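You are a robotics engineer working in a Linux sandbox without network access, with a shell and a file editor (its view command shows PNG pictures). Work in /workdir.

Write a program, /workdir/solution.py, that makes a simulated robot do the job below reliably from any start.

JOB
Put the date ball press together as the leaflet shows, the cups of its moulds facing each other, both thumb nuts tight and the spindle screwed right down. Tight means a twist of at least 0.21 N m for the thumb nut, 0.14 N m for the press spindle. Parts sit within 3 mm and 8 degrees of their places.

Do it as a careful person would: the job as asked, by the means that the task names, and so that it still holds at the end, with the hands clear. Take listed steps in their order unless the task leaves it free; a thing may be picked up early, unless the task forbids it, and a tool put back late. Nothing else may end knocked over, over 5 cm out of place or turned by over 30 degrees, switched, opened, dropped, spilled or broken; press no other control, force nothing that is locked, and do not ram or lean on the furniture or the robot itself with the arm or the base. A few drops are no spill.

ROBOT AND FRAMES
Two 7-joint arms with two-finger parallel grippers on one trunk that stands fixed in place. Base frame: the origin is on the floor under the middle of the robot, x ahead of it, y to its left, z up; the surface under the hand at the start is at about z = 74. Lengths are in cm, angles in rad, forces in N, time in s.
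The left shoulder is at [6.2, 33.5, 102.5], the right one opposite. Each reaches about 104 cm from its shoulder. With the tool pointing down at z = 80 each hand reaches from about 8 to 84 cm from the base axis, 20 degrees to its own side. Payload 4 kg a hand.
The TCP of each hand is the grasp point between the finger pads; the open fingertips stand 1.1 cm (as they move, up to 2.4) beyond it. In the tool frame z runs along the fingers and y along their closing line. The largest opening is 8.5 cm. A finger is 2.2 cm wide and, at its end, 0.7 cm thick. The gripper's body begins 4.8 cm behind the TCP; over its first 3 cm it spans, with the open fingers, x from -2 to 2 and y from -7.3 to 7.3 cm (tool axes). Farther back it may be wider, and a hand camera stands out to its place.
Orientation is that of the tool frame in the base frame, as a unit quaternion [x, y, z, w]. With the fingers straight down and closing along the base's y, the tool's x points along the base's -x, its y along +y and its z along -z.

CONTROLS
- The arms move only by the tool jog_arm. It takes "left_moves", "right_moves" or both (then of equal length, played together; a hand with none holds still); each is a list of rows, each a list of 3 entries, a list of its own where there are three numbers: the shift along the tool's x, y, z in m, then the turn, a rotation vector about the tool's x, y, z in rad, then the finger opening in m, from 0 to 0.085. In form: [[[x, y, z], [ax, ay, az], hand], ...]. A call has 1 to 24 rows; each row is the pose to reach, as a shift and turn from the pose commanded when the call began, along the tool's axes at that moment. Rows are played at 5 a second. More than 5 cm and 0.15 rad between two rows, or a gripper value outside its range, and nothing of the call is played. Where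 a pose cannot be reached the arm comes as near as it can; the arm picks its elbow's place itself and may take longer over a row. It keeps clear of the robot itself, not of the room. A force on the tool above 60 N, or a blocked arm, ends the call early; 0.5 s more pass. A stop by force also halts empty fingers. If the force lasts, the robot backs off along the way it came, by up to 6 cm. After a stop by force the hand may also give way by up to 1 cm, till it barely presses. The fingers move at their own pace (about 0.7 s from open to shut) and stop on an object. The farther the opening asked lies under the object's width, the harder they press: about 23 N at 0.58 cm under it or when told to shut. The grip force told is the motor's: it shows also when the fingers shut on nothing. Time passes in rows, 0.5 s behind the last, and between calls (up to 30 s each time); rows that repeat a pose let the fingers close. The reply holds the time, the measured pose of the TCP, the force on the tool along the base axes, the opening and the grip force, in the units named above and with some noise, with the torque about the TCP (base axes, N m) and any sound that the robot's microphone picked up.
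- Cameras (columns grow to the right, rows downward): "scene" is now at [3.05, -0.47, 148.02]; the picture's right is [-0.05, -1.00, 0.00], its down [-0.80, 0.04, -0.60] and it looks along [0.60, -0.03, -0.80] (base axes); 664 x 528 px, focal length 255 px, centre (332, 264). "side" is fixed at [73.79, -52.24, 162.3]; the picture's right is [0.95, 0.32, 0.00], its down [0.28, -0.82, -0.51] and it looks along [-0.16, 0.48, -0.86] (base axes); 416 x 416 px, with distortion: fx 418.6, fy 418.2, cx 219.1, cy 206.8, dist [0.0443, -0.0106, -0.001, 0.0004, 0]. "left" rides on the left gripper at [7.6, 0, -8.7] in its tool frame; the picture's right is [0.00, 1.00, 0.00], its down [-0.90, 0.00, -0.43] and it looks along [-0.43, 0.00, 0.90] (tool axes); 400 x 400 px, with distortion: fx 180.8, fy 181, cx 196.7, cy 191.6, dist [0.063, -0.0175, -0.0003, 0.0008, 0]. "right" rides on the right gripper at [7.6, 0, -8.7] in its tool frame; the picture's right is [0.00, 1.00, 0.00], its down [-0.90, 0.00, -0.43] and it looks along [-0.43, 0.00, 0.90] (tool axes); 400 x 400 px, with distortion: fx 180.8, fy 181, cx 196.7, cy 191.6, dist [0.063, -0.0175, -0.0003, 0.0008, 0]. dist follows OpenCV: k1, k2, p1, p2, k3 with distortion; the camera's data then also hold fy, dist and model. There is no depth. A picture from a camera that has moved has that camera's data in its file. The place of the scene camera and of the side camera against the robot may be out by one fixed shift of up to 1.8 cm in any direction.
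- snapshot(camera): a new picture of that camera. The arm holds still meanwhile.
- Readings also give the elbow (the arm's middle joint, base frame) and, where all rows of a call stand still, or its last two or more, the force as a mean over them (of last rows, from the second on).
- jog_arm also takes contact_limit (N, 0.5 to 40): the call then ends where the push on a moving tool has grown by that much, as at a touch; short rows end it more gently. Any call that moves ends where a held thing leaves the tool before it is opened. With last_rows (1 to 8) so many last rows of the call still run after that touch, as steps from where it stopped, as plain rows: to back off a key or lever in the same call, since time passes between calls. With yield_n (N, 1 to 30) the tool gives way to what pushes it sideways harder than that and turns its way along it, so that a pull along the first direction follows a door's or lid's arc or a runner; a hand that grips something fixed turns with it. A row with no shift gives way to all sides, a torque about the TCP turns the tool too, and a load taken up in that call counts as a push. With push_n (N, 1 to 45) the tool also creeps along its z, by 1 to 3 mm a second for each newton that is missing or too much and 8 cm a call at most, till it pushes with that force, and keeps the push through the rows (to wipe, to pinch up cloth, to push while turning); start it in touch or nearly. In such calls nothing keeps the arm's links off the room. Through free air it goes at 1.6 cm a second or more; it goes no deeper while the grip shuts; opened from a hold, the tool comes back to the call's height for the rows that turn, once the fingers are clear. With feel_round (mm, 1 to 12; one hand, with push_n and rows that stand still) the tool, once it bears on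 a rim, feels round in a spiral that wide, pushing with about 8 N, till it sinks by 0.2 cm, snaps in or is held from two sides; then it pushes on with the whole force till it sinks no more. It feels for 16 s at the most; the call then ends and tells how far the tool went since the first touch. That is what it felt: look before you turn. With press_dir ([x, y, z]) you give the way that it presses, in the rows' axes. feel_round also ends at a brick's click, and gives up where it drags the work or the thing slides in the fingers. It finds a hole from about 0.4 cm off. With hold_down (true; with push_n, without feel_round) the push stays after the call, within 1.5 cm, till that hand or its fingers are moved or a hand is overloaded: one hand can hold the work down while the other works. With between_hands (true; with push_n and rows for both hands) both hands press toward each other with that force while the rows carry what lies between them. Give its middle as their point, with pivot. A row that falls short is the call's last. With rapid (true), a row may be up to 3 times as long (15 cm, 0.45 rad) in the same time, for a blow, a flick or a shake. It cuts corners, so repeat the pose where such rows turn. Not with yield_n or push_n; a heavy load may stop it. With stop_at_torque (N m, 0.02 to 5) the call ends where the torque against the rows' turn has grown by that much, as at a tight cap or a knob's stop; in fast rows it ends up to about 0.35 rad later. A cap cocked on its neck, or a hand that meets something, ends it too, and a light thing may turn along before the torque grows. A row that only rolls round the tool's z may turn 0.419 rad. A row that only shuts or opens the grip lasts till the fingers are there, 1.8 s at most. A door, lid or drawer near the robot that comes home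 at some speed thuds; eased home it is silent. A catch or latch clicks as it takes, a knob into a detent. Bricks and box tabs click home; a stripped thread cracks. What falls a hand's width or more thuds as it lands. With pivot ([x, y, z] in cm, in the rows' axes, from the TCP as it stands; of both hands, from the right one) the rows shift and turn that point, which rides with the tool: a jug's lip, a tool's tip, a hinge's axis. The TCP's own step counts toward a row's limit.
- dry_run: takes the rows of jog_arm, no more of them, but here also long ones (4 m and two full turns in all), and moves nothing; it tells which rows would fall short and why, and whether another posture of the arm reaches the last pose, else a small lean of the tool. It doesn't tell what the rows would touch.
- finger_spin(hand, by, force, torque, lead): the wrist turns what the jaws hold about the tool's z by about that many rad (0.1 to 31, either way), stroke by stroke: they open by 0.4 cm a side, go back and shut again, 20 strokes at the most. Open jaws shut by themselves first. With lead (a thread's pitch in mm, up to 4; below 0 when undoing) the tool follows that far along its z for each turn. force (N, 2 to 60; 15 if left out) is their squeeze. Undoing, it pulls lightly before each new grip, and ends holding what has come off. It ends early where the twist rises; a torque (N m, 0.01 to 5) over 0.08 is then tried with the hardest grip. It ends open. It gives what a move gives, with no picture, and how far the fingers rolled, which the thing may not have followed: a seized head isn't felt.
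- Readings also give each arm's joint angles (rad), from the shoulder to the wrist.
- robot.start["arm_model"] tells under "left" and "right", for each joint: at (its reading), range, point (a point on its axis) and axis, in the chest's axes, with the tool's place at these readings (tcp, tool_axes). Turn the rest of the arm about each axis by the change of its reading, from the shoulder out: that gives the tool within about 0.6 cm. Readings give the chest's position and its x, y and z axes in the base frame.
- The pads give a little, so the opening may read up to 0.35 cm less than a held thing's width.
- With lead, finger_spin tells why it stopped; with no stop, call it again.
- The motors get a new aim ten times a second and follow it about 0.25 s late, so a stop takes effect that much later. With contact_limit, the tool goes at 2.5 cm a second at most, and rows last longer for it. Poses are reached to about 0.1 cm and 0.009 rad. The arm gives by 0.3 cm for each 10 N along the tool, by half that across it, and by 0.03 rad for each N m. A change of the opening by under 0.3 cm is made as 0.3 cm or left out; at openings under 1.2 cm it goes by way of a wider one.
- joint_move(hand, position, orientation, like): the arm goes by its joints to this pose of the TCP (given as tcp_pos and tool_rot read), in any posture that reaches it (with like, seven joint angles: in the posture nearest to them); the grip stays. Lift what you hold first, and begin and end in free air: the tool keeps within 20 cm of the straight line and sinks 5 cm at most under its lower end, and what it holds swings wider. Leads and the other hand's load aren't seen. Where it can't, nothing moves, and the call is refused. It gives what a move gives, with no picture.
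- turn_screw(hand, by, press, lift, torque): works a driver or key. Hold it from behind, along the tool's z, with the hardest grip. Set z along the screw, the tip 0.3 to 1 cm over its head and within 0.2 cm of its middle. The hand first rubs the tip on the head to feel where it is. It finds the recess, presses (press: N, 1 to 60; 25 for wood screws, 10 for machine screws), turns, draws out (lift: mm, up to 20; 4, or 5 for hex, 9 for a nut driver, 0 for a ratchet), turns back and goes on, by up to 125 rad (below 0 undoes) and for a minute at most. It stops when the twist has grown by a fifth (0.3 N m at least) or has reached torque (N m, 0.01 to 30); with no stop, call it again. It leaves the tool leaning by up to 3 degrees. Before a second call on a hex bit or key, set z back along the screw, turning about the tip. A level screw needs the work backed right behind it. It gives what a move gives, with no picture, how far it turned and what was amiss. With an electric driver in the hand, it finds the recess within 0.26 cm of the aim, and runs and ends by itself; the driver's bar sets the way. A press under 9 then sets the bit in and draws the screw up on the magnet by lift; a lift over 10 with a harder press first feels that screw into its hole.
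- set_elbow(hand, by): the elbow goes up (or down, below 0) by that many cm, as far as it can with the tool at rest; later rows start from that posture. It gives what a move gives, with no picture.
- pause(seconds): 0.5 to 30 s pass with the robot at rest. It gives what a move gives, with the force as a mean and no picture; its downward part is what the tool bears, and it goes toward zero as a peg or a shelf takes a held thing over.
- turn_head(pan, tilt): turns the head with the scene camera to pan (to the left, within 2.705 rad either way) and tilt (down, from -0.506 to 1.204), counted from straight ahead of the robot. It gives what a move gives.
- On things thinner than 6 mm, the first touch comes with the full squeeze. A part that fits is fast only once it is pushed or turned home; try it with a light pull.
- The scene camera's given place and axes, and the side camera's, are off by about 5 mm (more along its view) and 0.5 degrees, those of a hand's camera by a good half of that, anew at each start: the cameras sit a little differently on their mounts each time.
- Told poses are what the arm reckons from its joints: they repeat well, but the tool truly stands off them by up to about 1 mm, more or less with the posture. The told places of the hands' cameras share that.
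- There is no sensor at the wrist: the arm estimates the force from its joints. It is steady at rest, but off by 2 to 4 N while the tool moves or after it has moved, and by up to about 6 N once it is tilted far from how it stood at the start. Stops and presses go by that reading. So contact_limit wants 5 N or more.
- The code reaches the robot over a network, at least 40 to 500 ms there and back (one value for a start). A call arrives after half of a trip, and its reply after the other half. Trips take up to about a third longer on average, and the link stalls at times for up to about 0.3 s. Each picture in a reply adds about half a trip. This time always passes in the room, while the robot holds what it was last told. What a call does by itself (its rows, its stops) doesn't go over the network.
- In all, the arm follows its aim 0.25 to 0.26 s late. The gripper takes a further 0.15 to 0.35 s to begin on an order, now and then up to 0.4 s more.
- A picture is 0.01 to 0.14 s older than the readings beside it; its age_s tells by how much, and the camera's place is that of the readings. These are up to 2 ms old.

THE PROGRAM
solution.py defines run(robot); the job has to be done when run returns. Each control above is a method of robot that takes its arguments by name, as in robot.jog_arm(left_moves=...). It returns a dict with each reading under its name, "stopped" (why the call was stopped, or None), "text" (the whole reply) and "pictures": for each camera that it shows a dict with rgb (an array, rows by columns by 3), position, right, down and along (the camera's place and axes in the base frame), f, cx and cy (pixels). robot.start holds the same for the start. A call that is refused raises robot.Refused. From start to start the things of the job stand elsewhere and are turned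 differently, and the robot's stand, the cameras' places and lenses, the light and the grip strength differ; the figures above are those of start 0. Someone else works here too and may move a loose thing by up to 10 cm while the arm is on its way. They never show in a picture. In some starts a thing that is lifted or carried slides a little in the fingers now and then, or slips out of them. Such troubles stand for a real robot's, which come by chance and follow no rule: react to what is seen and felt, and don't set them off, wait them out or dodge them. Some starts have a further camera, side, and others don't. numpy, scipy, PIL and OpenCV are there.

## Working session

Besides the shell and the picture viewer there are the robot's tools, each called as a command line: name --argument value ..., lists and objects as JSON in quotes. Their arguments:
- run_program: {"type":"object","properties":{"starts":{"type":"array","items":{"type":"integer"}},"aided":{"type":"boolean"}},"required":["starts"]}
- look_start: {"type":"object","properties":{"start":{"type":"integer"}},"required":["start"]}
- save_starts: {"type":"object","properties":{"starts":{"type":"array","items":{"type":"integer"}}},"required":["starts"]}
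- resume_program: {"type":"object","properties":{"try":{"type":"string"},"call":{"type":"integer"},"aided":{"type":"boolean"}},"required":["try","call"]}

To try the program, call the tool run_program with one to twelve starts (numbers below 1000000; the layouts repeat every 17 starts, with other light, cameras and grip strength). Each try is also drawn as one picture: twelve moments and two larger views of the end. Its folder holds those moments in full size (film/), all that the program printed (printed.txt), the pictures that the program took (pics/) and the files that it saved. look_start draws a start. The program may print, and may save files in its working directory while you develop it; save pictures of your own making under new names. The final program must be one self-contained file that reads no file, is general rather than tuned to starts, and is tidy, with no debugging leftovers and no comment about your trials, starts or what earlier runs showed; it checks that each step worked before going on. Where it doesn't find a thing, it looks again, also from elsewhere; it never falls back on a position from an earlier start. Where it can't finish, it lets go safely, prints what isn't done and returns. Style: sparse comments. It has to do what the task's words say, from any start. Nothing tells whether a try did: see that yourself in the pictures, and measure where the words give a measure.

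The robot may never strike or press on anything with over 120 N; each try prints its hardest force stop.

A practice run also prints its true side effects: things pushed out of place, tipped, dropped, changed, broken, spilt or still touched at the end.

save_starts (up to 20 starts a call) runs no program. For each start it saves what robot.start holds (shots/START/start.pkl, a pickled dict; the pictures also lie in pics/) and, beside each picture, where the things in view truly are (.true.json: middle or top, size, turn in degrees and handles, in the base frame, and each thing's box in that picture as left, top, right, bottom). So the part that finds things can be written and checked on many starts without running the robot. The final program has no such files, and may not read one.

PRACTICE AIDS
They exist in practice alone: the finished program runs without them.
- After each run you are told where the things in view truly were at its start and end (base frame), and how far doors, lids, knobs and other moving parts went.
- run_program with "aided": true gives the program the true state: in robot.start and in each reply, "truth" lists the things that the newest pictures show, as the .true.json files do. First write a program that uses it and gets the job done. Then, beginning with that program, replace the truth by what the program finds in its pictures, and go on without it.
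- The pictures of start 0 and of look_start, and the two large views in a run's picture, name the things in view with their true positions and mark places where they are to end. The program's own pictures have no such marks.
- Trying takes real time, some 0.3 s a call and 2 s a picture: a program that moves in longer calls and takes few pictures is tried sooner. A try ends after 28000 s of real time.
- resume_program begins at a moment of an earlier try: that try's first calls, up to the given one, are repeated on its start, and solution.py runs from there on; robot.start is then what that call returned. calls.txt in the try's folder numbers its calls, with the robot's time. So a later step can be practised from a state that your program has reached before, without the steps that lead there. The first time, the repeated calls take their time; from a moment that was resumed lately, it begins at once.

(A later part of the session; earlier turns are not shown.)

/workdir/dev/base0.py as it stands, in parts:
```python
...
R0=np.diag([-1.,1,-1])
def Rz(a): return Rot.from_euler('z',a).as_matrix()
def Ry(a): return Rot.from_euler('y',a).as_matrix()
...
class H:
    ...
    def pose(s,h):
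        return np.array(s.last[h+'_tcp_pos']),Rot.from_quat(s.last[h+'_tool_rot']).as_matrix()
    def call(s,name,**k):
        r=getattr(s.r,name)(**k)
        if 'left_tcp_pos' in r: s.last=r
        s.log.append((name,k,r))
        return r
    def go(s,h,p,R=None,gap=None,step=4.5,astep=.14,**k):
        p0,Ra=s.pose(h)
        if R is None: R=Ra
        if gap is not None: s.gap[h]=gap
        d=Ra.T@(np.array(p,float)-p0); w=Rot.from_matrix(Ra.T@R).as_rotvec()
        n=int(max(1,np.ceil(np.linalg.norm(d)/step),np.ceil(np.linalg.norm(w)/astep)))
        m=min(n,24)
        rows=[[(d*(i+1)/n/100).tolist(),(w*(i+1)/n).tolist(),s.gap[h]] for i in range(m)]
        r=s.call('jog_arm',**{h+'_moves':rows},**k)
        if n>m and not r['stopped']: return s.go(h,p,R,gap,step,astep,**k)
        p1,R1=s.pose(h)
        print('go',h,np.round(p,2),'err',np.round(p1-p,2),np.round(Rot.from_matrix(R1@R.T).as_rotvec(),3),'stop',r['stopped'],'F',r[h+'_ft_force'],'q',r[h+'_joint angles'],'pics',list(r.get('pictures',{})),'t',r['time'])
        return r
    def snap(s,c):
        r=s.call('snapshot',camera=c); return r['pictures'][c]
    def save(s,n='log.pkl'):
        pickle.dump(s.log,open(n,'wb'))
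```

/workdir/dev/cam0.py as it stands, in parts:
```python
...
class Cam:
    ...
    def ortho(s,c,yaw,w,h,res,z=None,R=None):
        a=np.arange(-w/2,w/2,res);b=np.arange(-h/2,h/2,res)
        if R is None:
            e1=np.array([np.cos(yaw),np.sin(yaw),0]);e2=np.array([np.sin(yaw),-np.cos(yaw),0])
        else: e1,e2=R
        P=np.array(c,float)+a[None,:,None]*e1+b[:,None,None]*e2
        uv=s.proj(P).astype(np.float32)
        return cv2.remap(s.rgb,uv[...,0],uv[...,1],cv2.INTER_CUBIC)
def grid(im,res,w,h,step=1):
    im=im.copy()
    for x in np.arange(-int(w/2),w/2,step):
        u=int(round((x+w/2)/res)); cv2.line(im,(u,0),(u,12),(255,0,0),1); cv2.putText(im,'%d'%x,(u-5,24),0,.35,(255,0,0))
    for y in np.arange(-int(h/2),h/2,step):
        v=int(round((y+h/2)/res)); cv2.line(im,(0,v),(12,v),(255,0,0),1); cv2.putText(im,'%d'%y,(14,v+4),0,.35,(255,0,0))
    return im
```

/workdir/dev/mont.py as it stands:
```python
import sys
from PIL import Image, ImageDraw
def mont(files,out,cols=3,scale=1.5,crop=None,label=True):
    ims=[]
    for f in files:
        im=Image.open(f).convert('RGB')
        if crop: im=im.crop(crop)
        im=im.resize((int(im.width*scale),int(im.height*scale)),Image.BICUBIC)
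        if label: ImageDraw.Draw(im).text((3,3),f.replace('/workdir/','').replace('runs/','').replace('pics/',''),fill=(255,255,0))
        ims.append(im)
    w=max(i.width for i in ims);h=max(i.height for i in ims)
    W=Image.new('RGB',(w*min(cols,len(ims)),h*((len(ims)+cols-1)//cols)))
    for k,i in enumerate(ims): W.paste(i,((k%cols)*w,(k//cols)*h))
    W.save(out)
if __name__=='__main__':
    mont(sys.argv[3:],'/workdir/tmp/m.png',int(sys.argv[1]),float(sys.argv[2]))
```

View /workdir/tmp/m.png

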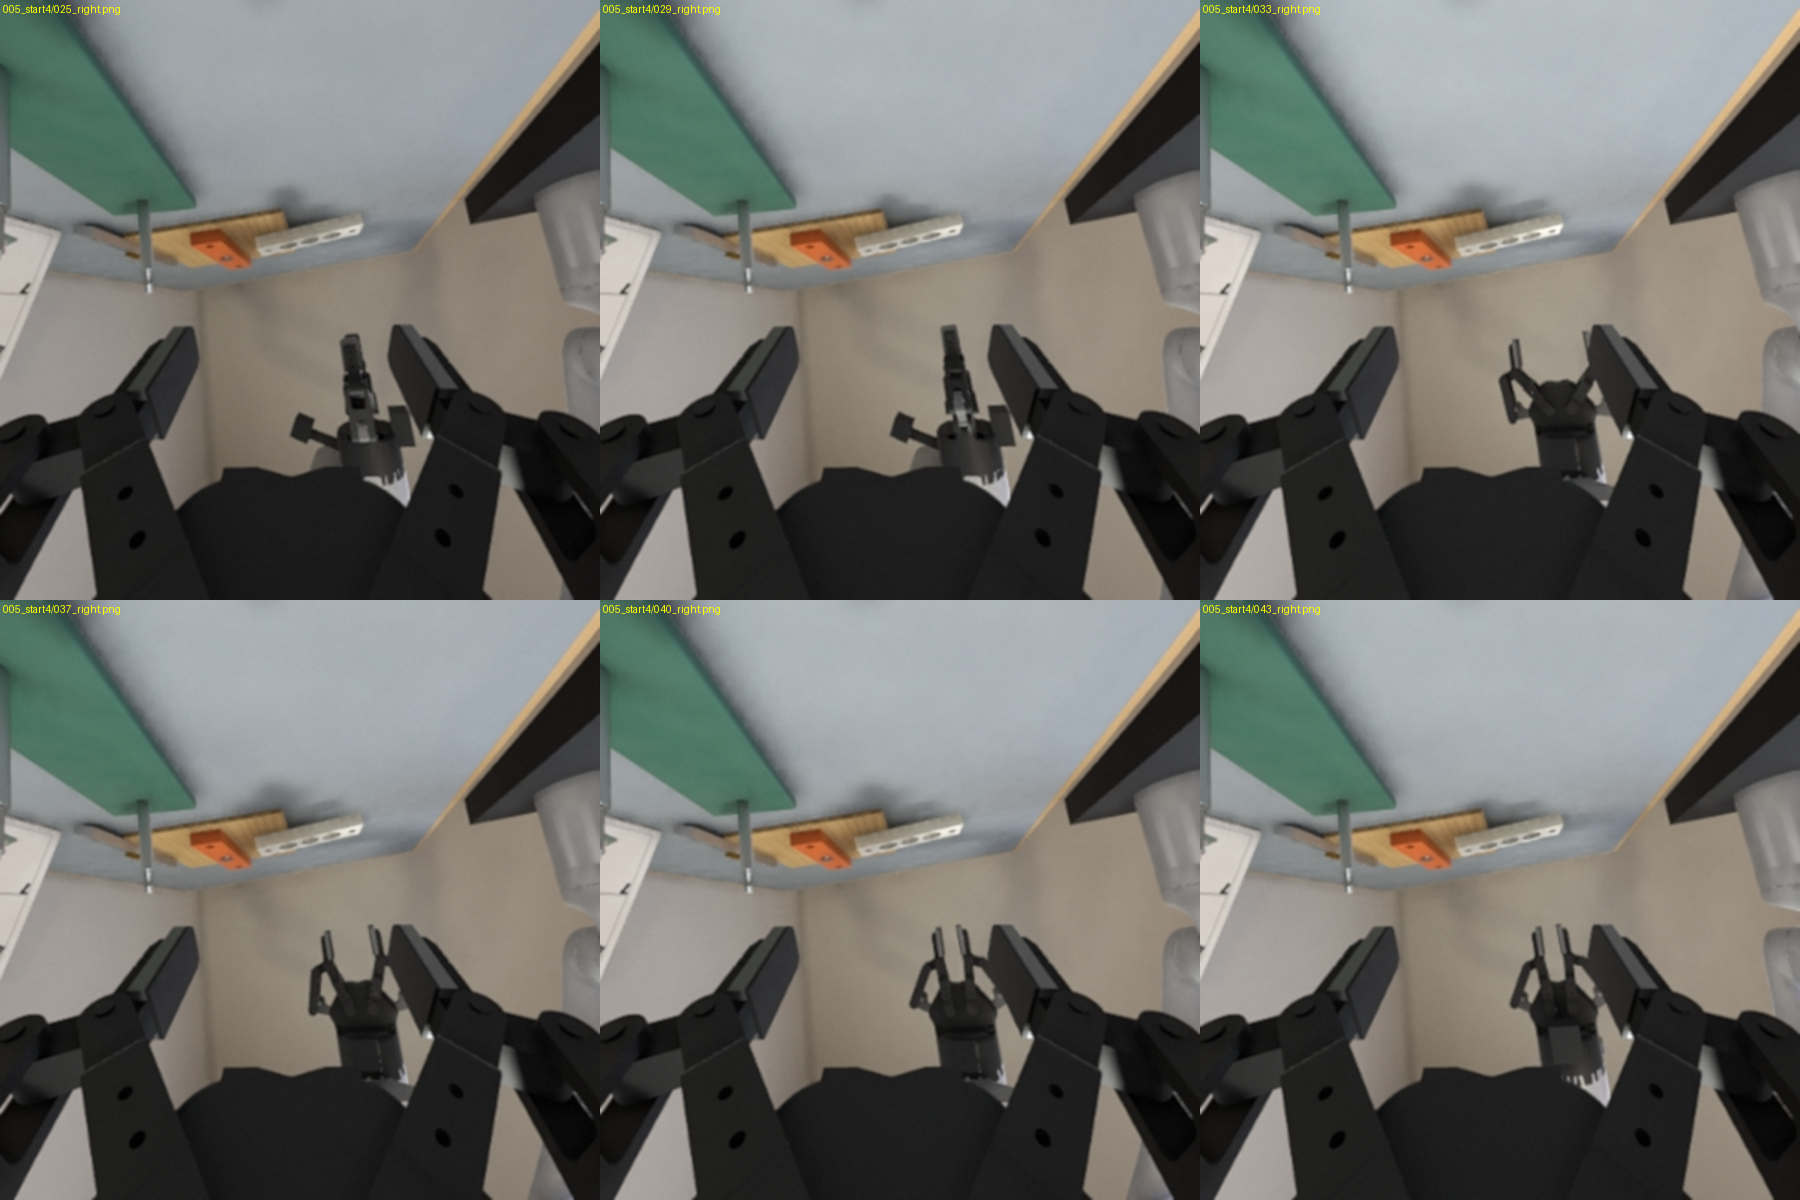

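```bash
cd /workdir; cat > /tmp/a.py <<'EOF'
import sys; sys.path.insert(0,'dev')
from cam0 import *
D=np.radians
P='runs/005_start4/pics/'
o=[]
res=.04
for n in ('025','029','033','037','040'):
    im=Cam(P+n+'_right').ortho([45,15,102],0,24,24,res,R=(np.array([1.,0,0]),np.array([0,0,-1.])))
    im=(255*(im/255.)**.6).astype(np.uint8)
    o.append(grid(im,res,24,24,2))
o.append(o[0]*0)
Image.fromarray(np.vstack([np.hstack(o[:3]),np.hstack(o[3:])])).save('tmp/m.png')
EOF
python3 /tmp/a.py
```

```text
(no output)
```

View /workdir/tmp/m.png

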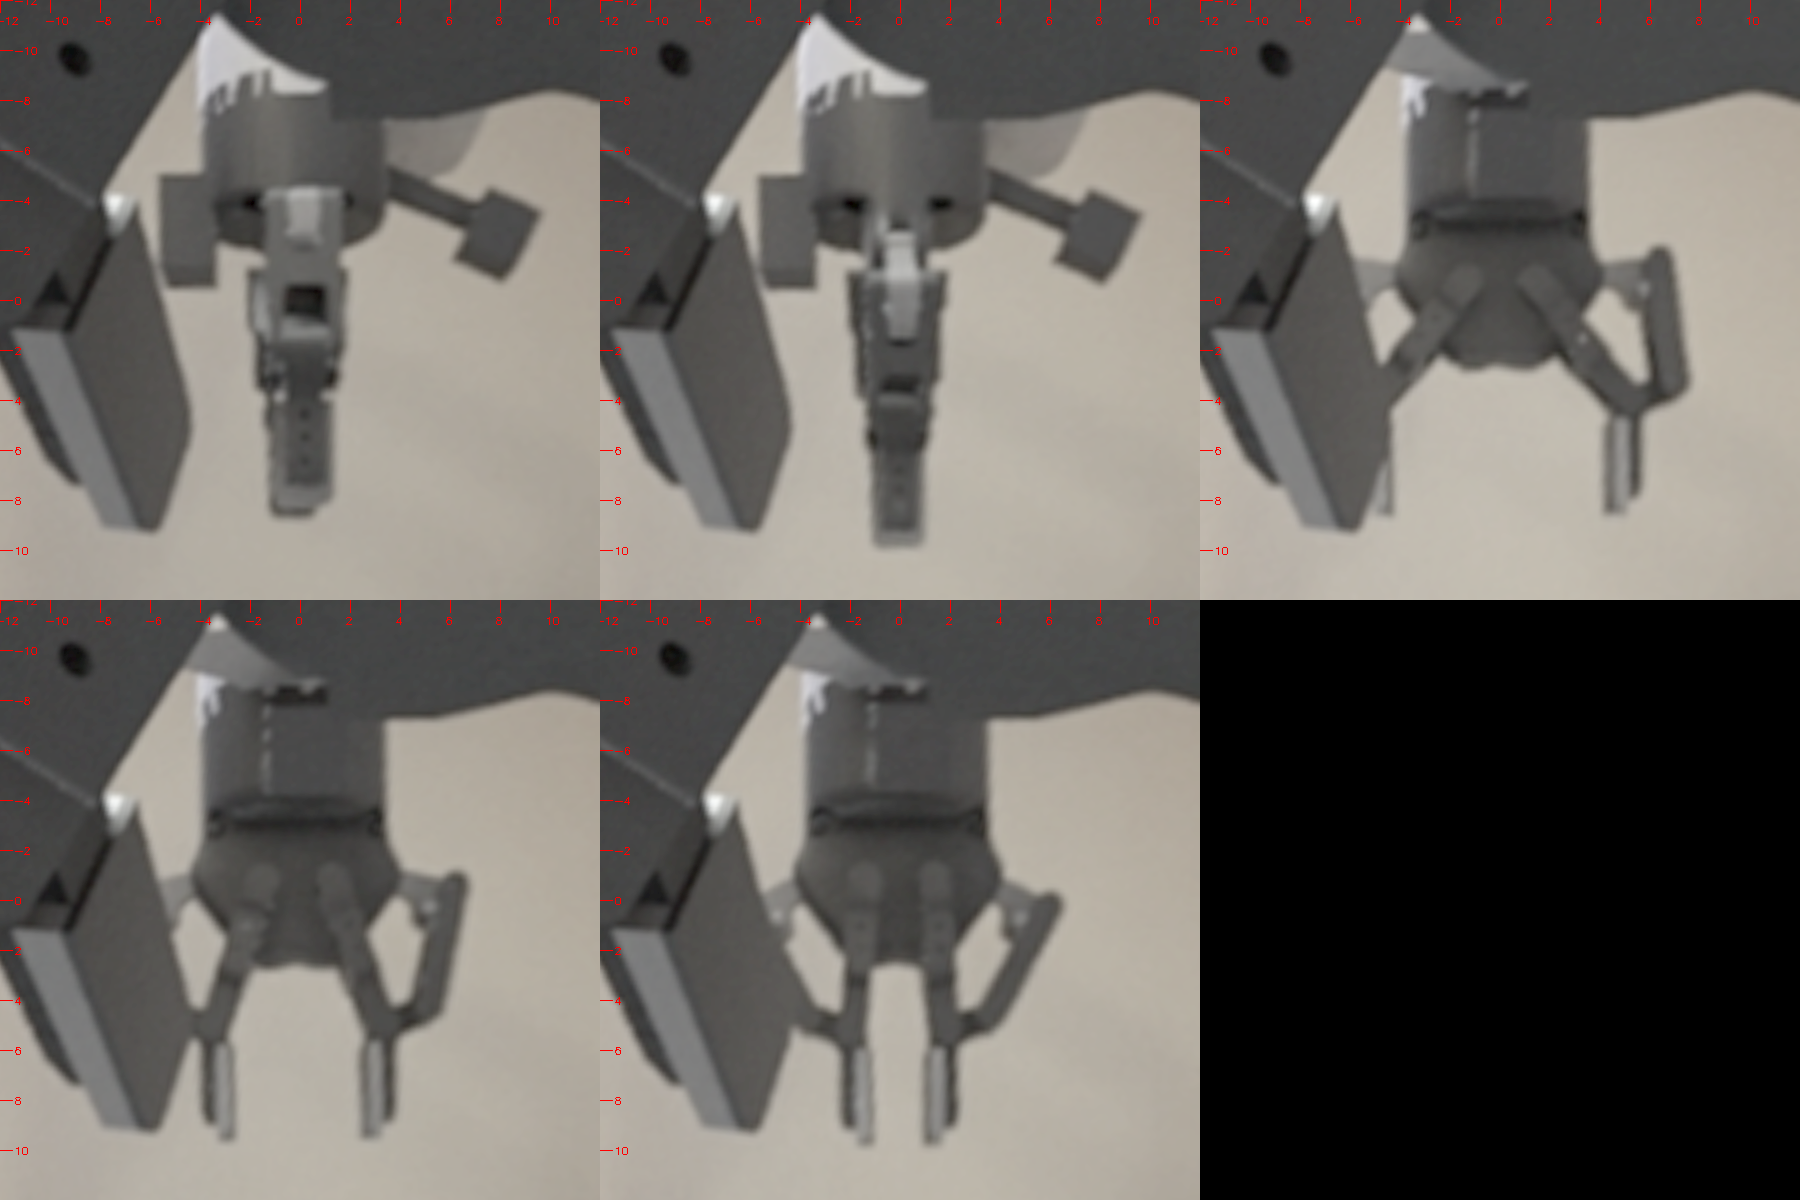

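```bash
cd /workdir
cat > dev/e3.py <<'EOF'
def T(h,name,near=None):
    for n,k,r in [(0,0,h.r.start)]+h.log:
        for o in r.get('truth',[]):
            if o['name']==name and (near is None or np.linalg.norm(np.array(o['centre'][:2])-near)<3): best=o
    return best
def show(h,*names):
    r=h.call('snapshot',camera='side')
    for o in r['truth']:
        if o['name'] in names: print('   TRUE',o['name'],o['centre'],o['yaw'],o['tilt'],o['foot_top_z'])
def grip(h,s,g,n=3):
    h.gap[s]=g
    r=h.call('jog_arm',**{s+'_moves':[[[0,0,0],[0,0,0],g]]*n})
    print('grip',g,r[s+'_finger_gap'],r[s+'_gripper_force'],r[s+'_ft_force'],r['stopped'])
def run(robot):
    h=H(robot)
    h.go('right',[45,-40,100],R0)
    R=Rz(D(-9))@R0@Ry(D(1))
    h.go('left',[50,25,86],R,gap=.07)
    h.snap('left')
    h.go('left',[50,25,77.4],R)
    h.snap('left')
    grip(h,'left',0.0)
    h.go('left',[50,25,92],R)
    h.snap('left')
    R=Rz(D(74))@R0@Ry(D(6))
    h.go('left',[62.6,-5,92],R)
    h.go('left',[62.6,-5,90.5],R)
    h.snap('left')
    show(h,'lower mould','press base')
    h.save()
EOF
cat dev/base0.py dev/e3.py > solution.py
```

```text
(no output)
```

run_program --starts '[4]' --aided true

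```text
start 4: the program ran to its end; ended at 15 s after 12 calls; force stops 0; side effects: press lower is still touched; picture: runs/006_start4/film.png
truly, at the start (base frame, cm): press base middle [62.6, -5.0, 80.1], turned 74.0 degrees; lower mould middle [50.0, 25.0, 75.8], turned -9.0 degrees; upper mould middle [66.2, 24.3, 76.2], turned -98.0 degrees; bridge bar middle [78.5, 16.0, 75.8], turned -94.0 degrees; coil spring middle [50.6, -25.6, 75.2], turned 0.0 degrees; coil spring middle [75.8, -32.0, 76.2], turned 70.0 degrees; thumb nut middle [60.5, -23.3, 75.7], turned 23.0 degrees; thumb nut middle [64.7, -38.5, 74.9], turned 13.0 degrees; press spindle middle [57.0, -29.0, 78.3], turned 90.0 degrees; peg board middle [64.5, -29.0, 75.6], turned -90.0 degrees; mould board middle [65.9, 24.4, 74.5], turned -98.0 degrees
truly, at the end (base frame, cm): press base middle [62.6, -5.0, 80.1], turned 74.0 degrees; lower mould middle [62.5, -5.3, 89.0], turned 73.0 degrees; upper mould middle [66.2, 24.3, 76.2], turned -98.0 degrees; bridge bar middle [78.5, 16.0, 75.8], turned -94.0 degrees; coil spring middle [50.6, -25.6, 75.2], turned 0.0 degrees; coil spring middle [75.8, -32.0, 76.2], turned 70.0 degrees; thumb nut middle [60.5, -23.3, 75.7], turned 23.0 degrees; thumb nut middle [64.7, -38.5, 74.9], turned 13.0 degrees; press spindle middle [57.0, -29.0, 78.3], turned 90.0 degrees; peg board middle [64.5, -29.0, 75.6], turned -90.0 degrees; leaflet middle [91.8, -13.8, 87.3], turned -89.0 degrees; mould board middle [65.9, 24.4, 74.5], turned -98.0 degrees
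go right [ 45 -40 100] err [-0.08  0.01 -0.06] [ 0.002 -0.002  0.006] stop None F [-0.9, 0.6, 0.6] q [-0.942, 0.463, -1.103, 1.695, 0.431, 1.253, 2.89] pics [] t 1.3
go left [50 25 86] err [-0.03  0.   -0.06] [0.001 0.003 0.001] stop None F [0.4, 0.5, 1.8] q [-0.253, 0.663, -0.667, 1.742, 0.49, 0.93, 2.677] pics [] t 3.4
go left [50.  25.  77.4] err [-0.01 -0.02  0.07] [0.001 0.003 0.001] stop None F [0.3, 0.5, 1.9] q [-0.187, 0.805, -0.565, 1.81, 0.614, 0.731, 2.578] pics [] t 5.2
grip 0.0 5.0 38.0 [-0.5, -0.7, 1.1] None
go left [50 25 92] err [-0.09  0.09  0.03] [ 0.    -0.003  0.001] stop None F [-1.7, 0.9, -2.6] q [-0.293, 0.572, -0.723, 1.67, 0.419, 1.073, 2.738] pics [] t 9.5
go left [62.6 -5.  92. ] err [-0.01  0.    0.03] [ 0.003 -0.005 -0.002] stop None F [0.3, -2.2, 0.3] q [0.461, 1.038, -0.325, 0.602, 0.185, 1.487, 1.215] pics [] t 13.0
go left [62.6 -5.  90.5] err [ 0.   -0.06  0.2 ] [-0.011  0.002 -0.005] stop None F [-1.9, -1.6, 0.8] q [0.45, 1.047, -0.333, 0.632, 0.178, 1.452, 1.22] pics [] t 14.0
   TRUE press base [62.6, -5.0, 80.1] 74.0 0 [74.0, 86.3]
   TRUE lower mould [62.5, -5.3, 88.9] 73.0 1 [87.7, 90.2]
```

```bash
cd /workdir; python3 dev/mont.py 3 1.4 $(ls runs/006_start4/pics/*.png | grep -v 000_); cat runs/006_start4/calls.txt
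```

```text
1 1.3 s jog_arm
2 3.4 s jog_arm
3 3.8 s snapshot
4 5.2 s jog_arm
5 5.5 s snapshot
6 7.7 s jog_arm
7 9.5 s jog_arm
8 9.8 s snapshot
9 13.0 s jog_arm
10 14.0 s jog_arm
11 14.3 s snapshot
12 14.8 s snapshot
```

View /workdir/tmp/m.png

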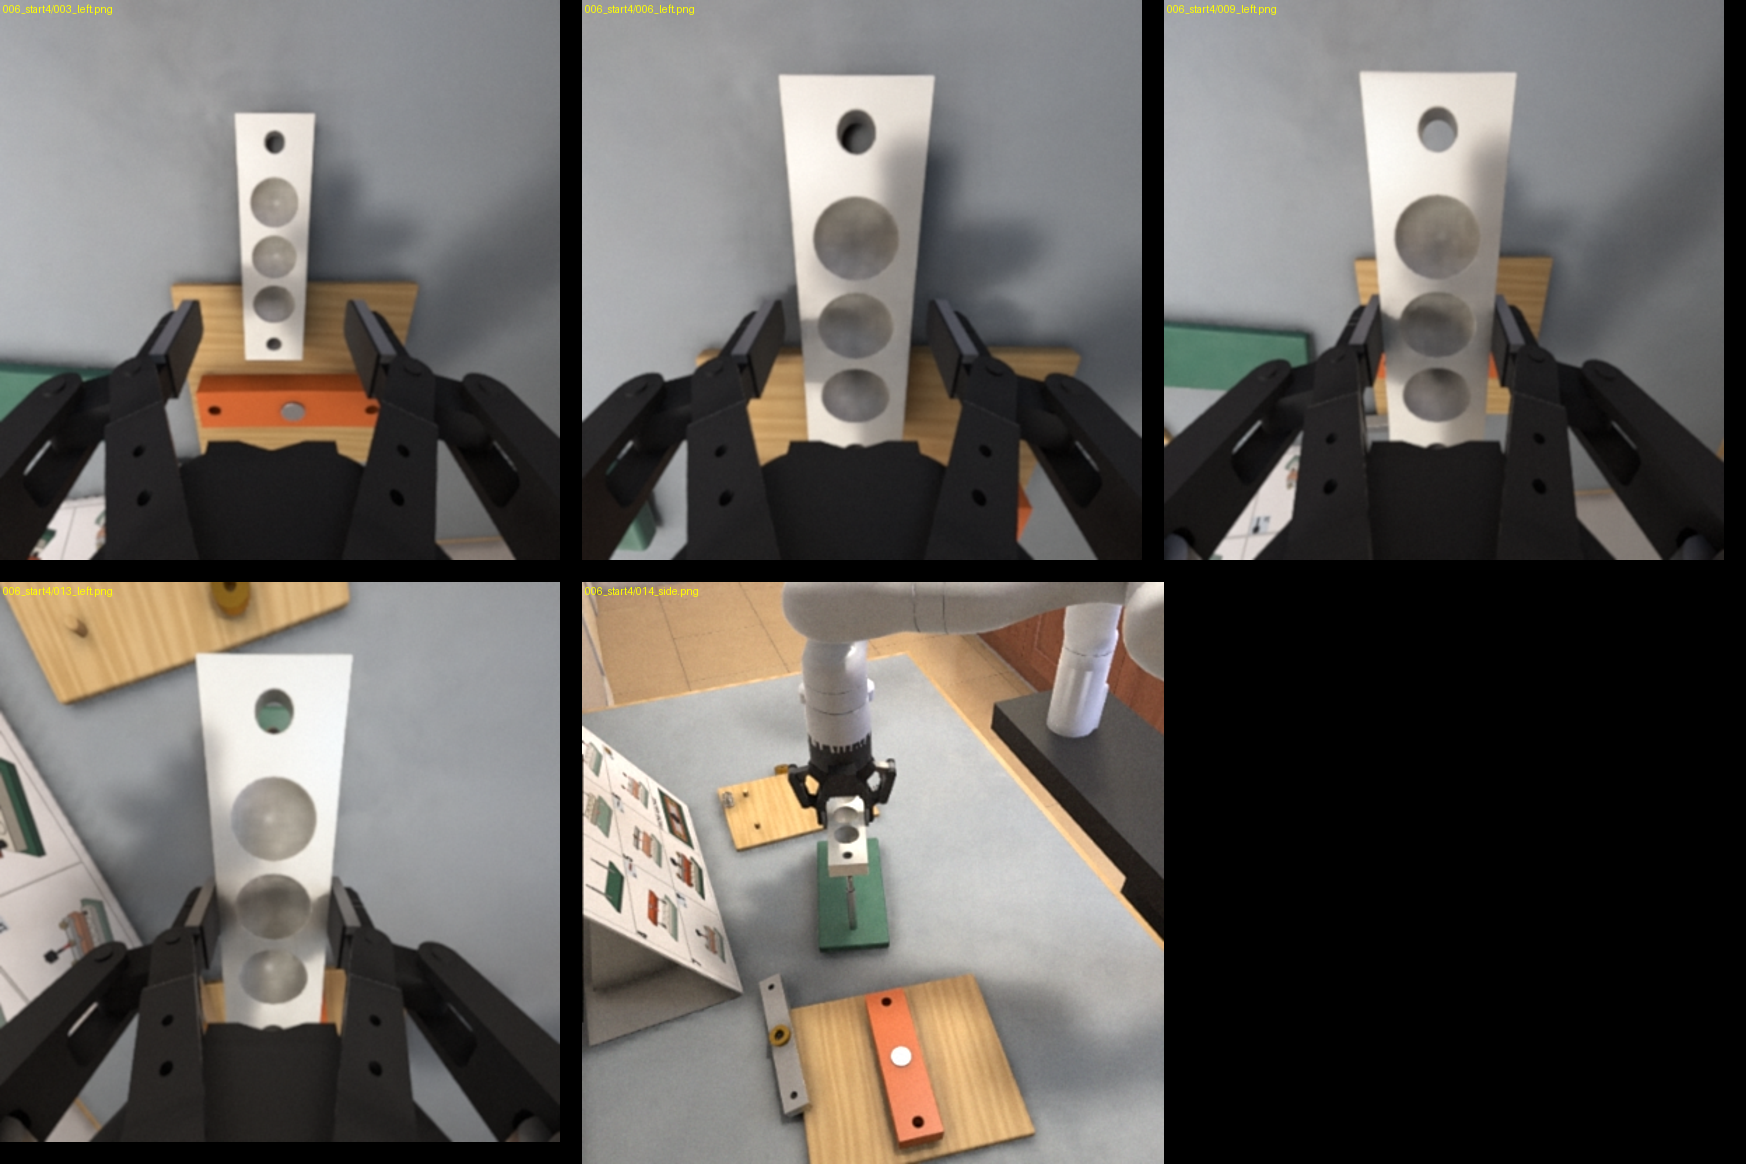

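```bash
cd /workdir; python3 - <<'EOF'
s=open('dev/e3.py').read()
s=s[:s.index('def run')]
open('dev/base1.py','w').write(open('dev/base0.py').read().replace("'pics',list(r.get('pictures',{})),","'M',r[h+'_moment'],").replace("'q',r[h+'_joint angles'],","")+s)
EOF
cat > dev/e4.py <<'EOF'
def run(robot):
    h=H(robot); h.gap['left']=0.0
    R=Rz(D(74.5))@R0@Ry(D(6))
    P=np.array([62.7,-4.72,0])
    h.go('left',P+[0,0,89.7],R)
    h.snap('left')
    h.go('left',P+[0,0,87.5],R,step=.3,contact_limit=6)
    h.snap('left')
    show(h,'lower mould','press base')
    r=h.go('left',P+[0,0,84],R,step=.3,contact_limit=6)
    h.snap('left')
    show(h,'lower mould','press base')
    if r['stopped']:
        r=h.call('jog_arm',left_moves=[[[0,0,0],[0,0,0],0]]*4,push_n=8,feel_round=3,press_dir=(R.T@[0,0,-1]).tolist())
        print(r['text'])
        show(h,'lower mould','press base')
    P=h.pose('left')[0]*[1,1,0]
    r=h.go('left',P+[0,0,77],R,step=.5,contact_limit=8)
    h.snap('left')
    show(h,'lower mould','press base')
    p=h.pose('left')[0]
    if p[2]<78.6:
        h.go('left',p+[0,0,.3],R)
        h.go('left',[48,0,p[2]+.3],Rz(D(90))@R0@Ry(D(6)),step=1,astep=.05)
        show(h,'lower mould','press base')
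        grip(h,'left',.07)
        h.go('left',[48,0,95])
    h.save()
EOF
cat dev/base1.py dev/e4.py > solution.py
```

```text
(no output)
```

resume_program --try "006_start4" --call 10 --aided true

```text
start 4: the program ran to its end; ended at 38 s after 16 calls; force stops 0; side effects: none; picture: runs/007_start4/film.png
truly, at the start (base frame, cm): press base middle [62.6, -5.0, 80.1], turned 74.0 degrees; lower mould middle [50.0, 25.0, 75.8], turned -9.0 degrees; upper mould middle [66.2, 24.3, 76.2], turned -98.0 degrees; bridge bar middle [78.5, 16.0, 75.8], turned -94.0 degrees; coil spring middle [50.6, -25.6, 75.2], turned 0.0 degrees; coil spring middle [75.8, -32.0, 76.2], turned 70.0 degrees; thumb nut middle [60.5, -23.3, 75.7], turned 23.0 degrees; thumb nut middle [64.7, -38.5, 74.9], turned 13.0 degrees; press spindle middle [57.0, -29.0, 78.3], turned 90.0 degrees; peg board middle [64.5, -29.0, 75.6], turned -90.0 degrees; mould board middle [65.9, 24.4, 74.5], turned -98.0 degrees
truly, at the end (base frame, cm): press base middle [48.8, -0.5, 80.1], turned 90.0 degrees; lower mould middle [48.7, -0.5, 76.9], turned 90.0 degrees; upper mould middle [66.2, 24.3, 76.2], turned -98.0 degrees; bridge bar middle [78.5, 16.0, 75.8], turned -94.0 degrees; coil spring middle [50.6, -25.6, 75.2], turned 0.0 degrees; coil spring middle [75.8, -32.0, 76.2], turned 70.0 degrees; thumb nut middle [60.5, -23.3, 75.7], turned 23.0 degrees; thumb nut middle [64.7, -38.5, 74.9], turned 13.0 degrees; press spindle middle [57.0, -29.0, 78.3], turned 90.0 degrees; peg board middle [64.5, -29.0, 75.6], turned -90.0 degrees; mould board middle [65.9, 24.4, 74.5], turned -98.0 degrees
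go left [62.7  -4.72 89.7 ] err [-0.04  0.01 -0.1 ] [-0.     0.003  0.006] stop None F [-0.8, 0.1, 0.1] M [-0.01, -0.02, -0.08] t 15.0
go left [62.7  -4.72 87.5 ] err [ 0.02 -0.02 -0.08] [ 0.006 -0.002  0.001] stop None F [-1.2, -1.0, -3.0] M [0.23, -0.07, 0.07] t 18.0
   TRUE press base [62.6, -5.0, 80.1] 74.0 0 [74.0, 86.3]
   TRUE lower mould [62.6, -4.9, 85.9] 74.0 0 [84.8, 87.0]
go left [62.7  -4.72 84.  ] err [0.01 0.02 0.11] [-0.003 -0.004 -0.001] stop None F [1.8, -0.6, -0.2] M [0.18, 0.24, -0.06] t 22.2
   TRUE press base [62.6, -4.9, 80.1] 74.0 0 [74.0, 86.3]
   TRUE lower mould [62.6, -4.9, 82.5] 74.0 1 [81.3, 83.7]
go left [62.71 -4.7  77.  ] err [-0.03  0.01  1.5 ] [ 0.002 -0.     0.001] stop stopped in row 15 (left hand): the force on the tool changed by as much as was asked; the commanded pose now lies on the row's line, as far along as the tool got F [-0.8, 0.9, 1.9] M [0.02, 0.01, 0.07] t 26.9
   TRUE press base [62.6, -4.9, 80.1] 74.0 0 [74.0, 86.3]
   TRUE lower mould [62.6, -4.9, 76.9] 74.0 0 [75.8, 78.0]
go left [62.68 -4.69 78.8 ] err [ 0.    0.03 -0.07] [-0.003 -0.001 -0.001] stop None F [-0.4, 0.7, -1.6] M [-0.16, 0.04, 0.04] t 28.8
go left [48.   0.  78.8] err [ 0.7  -0.16  0.42] [-0.004 -0.013  0.001] stop None F [9.9, -4.1, -1.9] M [0.24, -0.09, -0.09] t 33.0
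   TRUE press base [48.8, -0.5, 80.1] 90.0 0 [74.0, 86.3]
   TRUE lower mould [48.7, -0.5, 77.4] 90.0 1 [76.2, 78.7]
grip 0.07 7.04 0.0 [0.1, -0.8, 1.3] None
go left [48  0 95] err [-0.41  0.08 -0.29] [0.001 0.018 0.   ] stop None F [-0.9, -0.5, 1.3] M [-0.04, 0.08, 0.07] t 38.0
```

```bash
cd /workdir
cat > dev/e5.py <<'EOF'
def run(robot):
    h=H(robot); h.gap['left']=0.07
    h.go('left',[55,28,95],Rz(D(90))@R0)
    for sp,post in (([50.6,-25.6,75.2],[48.8,-8.3]),([75.8,-32.0,76.2],[48.8,7.3])):
        sp=np.array(sp); post=np.array(post+[0])
        h.go('right',sp+[0,0,16],R0,gap=.04)
        h.go('right',sp+[0,0,6],R0)
        h.snap('right')
        h.go('right',sp+[0,0,2.3],R0)
        h.snap('right')
        grip(h,'right',0.)
        h.go('right',sp+[0,0,17],R0)
        h.snap('right')
        h.go('right',post+[0,0,92],R0)
        h.go('right',post+[0,0,90.5],R0)
        h.snap('right')
        h.go('right',post+[0,0,82],R0,step=.5,contact_limit=6)
        h.snap('right')
        grip(h,'right',.035)
        h.go('right',post+[0,0,93],R0)
        show(h,'coil spring','press base')
    h.go('right',[45,-30,100],R0)
    R=Rz(D(82))@R0@Ry(D(3))
    h.go('left',[66.2,24.3,86],R,gap=.07)
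    h.go('left',[66.2,24.3,77.6],R)
    grip(h,'left',0.)
    h.go('left',[66.2,24.3,92],R)
    h.snap('left')
    R=Rz(D(90))@R0@Ry(D(3))
    h.go('left',[48.8,-.5,92],R)
    h.go('left',[48.8,-.5,90],R)
    h.snap('left')
    show(h,'upper mould','press base')
    h.save()
EOF
cat dev/base1.py dev/e5.py > solution.py; tail -2 runs/007_start4/calls.txt
```

```text
25 35.7 s jog_arm
26 38.0 s jog_arm
```

resume_program --try "007_start4" --call 26 --aided true

```text
start 4: the program ran to its end; ended at 99 s after 43 calls; force stops 0; side effects: press upper is still touched; picture: runs/008_start4/film.png
truly, at the start (base frame, cm): press base middle [62.6, -5.0, 80.1], turned 74.0 degrees; lower mould middle [50.0, 25.0, 75.8], turned -9.0 degrees; upper mould middle [66.2, 24.3, 76.2], turned -98.0 degrees; bridge bar middle [78.5, 16.0, 75.8], turned -94.0 degrees; coil spring middle [50.6, -25.6, 75.2], turned 0.0 degrees; coil spring middle [75.8, -32.0, 76.2], turned 70.0 degrees; thumb nut middle [60.5, -23.3, 75.7], turned 23.0 degrees; thumb nut middle [64.7, -38.5, 74.9], turned 13.0 degrees; press spindle middle [57.0, -29.0, 78.3], turned 90.0 degrees; peg board middle [64.5, -29.0, 75.6], turned -90.0 degrees; mould board middle [65.9, 24.4, 74.5], turned -98.0 degrees
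truly, at the end (base frame, cm): press base middle [48.8, -0.5, 80.1], turned 90.0 degrees; lower mould middle [48.7, -0.5, 76.9], turned 90.0 degrees; upper mould middle [48.9, -0.4, 88.7], turned -90.0 degrees; bridge bar middle [78.5, 16.0, 75.8], turned -94.0 degrees; coil spring middle [48.9, -8.4, 79.2], turned 0.0 degrees; coil spring middle [72.6, -27.8, 76.2], turned 69.0 degrees; thumb nut middle [60.5, -23.3, 75.7], turned 24.0 degrees; thumb nut middle [64.7, -38.5, 74.9], turned 13.0 degrees; press spindle middle [57.0, -29.0, 78.3], turned 90.0 degrees; peg board middle [64.5, -29.0, 75.6], turned -90.0 degrees; mould board middle [65.9, 24.4, 74.5], turned -98.0 degrees; leaflet middle [91.8, -13.8, 87.3], turned -89.0 degrees
 [48.9, -8.4, 79.2] 0.0 0 [78.0, 80.4]
   TRUE coil spring [75.8, -32.0, 76.2] 70.0 0 [75.0, 77.4]
go right [ 75.8 -32.   92.2] err [-0.11 -0.1  -0.21] [ 0.008  0.002 -0.006] stop None F [-0.6, 0.4, 0.6] M [-0.15, -0.02, 0.07] t 65.1
go right [ 75.8 -32.   82.2] err [ 0.05  0.06 -0.07] [ 0.002 -0.002  0.004] stop None F [0.5, -1.2, 0.4] M [-0.09, 0.03, 0.09] t 66.7
go right [ 75.8 -32.   78.5] err [-0.09 -0.09 -0.07] [-0.004  0.004 -0.004] stop None F [0.5, 0.1, 0.2] M [-0.16, 0.03, 0.25] t 68.4
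grip 0.0 0.0 30.1 [0.2, -0.2, 1.4] None
go right [ 75.8 -32.   93.2] err [ 0.03 -0.06  0.02] [0.    0.    0.004] stop None F [0.1, 0.4, -0.4] M [-0.19, 0.15, 0.02] t 72.5
go right [48.8  7.3 92. ] err [ 0.08  0.1  -0.09] [-0.006 -0.004  0.002] stop None F [0.7, -0.3, 0.4] M [-0.12, 0.04, 0.15] t 76.3
go right [48.8  7.3 90.5] err [-0.02 -0.06  0.02] [ 0.004  0.006 -0.004] stop None F [0.5, -0.9, 1.9] M [0.02, 0.18, 0.08] t 77.3
go right [48.8  7.3 82. ] err [ 0.   -0.01  6.7 ] [ 0.004  0.006 -0.002] stop stopped in row 6 (right hand): the force on the tool changed by as much as was asked; the commanded pose now lies on the row's line, as far along as the tool got F [0.3, -1.1, 1.9] M [0.02, -0.05, 0.11] t 80.0
grip 0.035 3.48 0.0 [0.2, -0.8, 0.6] None
go right [48.8  7.3 93. ] err [-0.07 -0.02 -0.04] [ 0.006 -0.004 -0.002] stop None F [-0.6, -0.1, 1.3] M [0.05, 0.05, -0.01] t 83.5
   TRUE press base [48.8, -0.5, 80.1] 90.0 0 [74.0, 86.3]
   TRUE coil spring [48.9, -8.4, 79.2] 0.0 0 [78.0, 80.4]
   TRUE coil spring [72.6, -27.8, 76.2] 69.0 0 [75.0, 77.4]
go right [ 45 -30 100] err [0.02 0.05 0.25] [-0.006 -0.002  0.002] stop None F [0.1, -0.9, 0.7] M [0.08, -0.12, 0.02] t 86.8
go left [66.2 24.3 86. ] err [0.11 0.   0.04] [-0.    -0.002 -0.002] stop None F [0.8, 0.1, 0.8] M [-0.05, 0.16, -0.01] t 88.4
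go left [66.2 24.3 77.6] err [-0.05 -0.02  0.04] [-0.     0.001  0.001] stop None F [-1.3, -1.3, -0.1] M [0.04, 0.0, 0.02] t 89.7
grip 0.0 5.0 37.4 [-0.8, -0.8, 0.9] None
go left [66.2 24.3 92. ] err [0.02 0.   0.01] [-0.001  0.002  0.001] stop None F [-0.6, -0.2, -0.7] M [0.08, 0.01, -0.05] t 94.0
go left [48.8 -0.5 92. ] err [-0.02 -0.01 -0.11] [ 0.006  0.001 -0.003] stop None F [-1.1, -1.2, -0.8] M [0.26, -0.08, 0.02] t 96.7
go left [48.8 -0.5 90. ] err [0.11 0.05 0.01] [-0.004  0.     0.006] stop None F [0.8, -1.2, -0.8] M [0.34, 0.08, 0.03] t 97.8
   TRUE press base [48.8, -0.5, 80.1] 90.0 0 [74.0, 86.3]
   TRUE upper mould [48.9, -0.4, 88.7] -90.0 0 [87.4, 90.0]
```

```bash
cd /workdir; grep -E '^grip|stopped' runs/008_start4/printed.txt | cut -c1-150; python3 dev/mont.py 4 1.15 $(ls runs/008_start4/pics/*_right.png runs/008_start4/pics/*_left.png | tail -12); tail -1 runs/008_start4/calls.txt
```

```text
grip 0.0 1.76 38.1 [0.4, -0.7, 0.4] None
grip 0.035 3.48 0.1 [-0.9, -0.2, 0.7] None
grip 0.0 0.0 30.1 [0.2, -0.2, 1.4] None
go right [48.8  7.3 82. ] err [ 0.   -0.01  6.7 ] [ 0.004  0.006 -0.002] stop stopped in row 6 (right hand): the force on the tool changed by as much 
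grip 0.035 3.48 0.0 [0.2, -0.8, 0.6] None
grip 0.0 5.0 37.4 [-0.8, -0.8, 0.9] None
69 98.6 s snapshot
```

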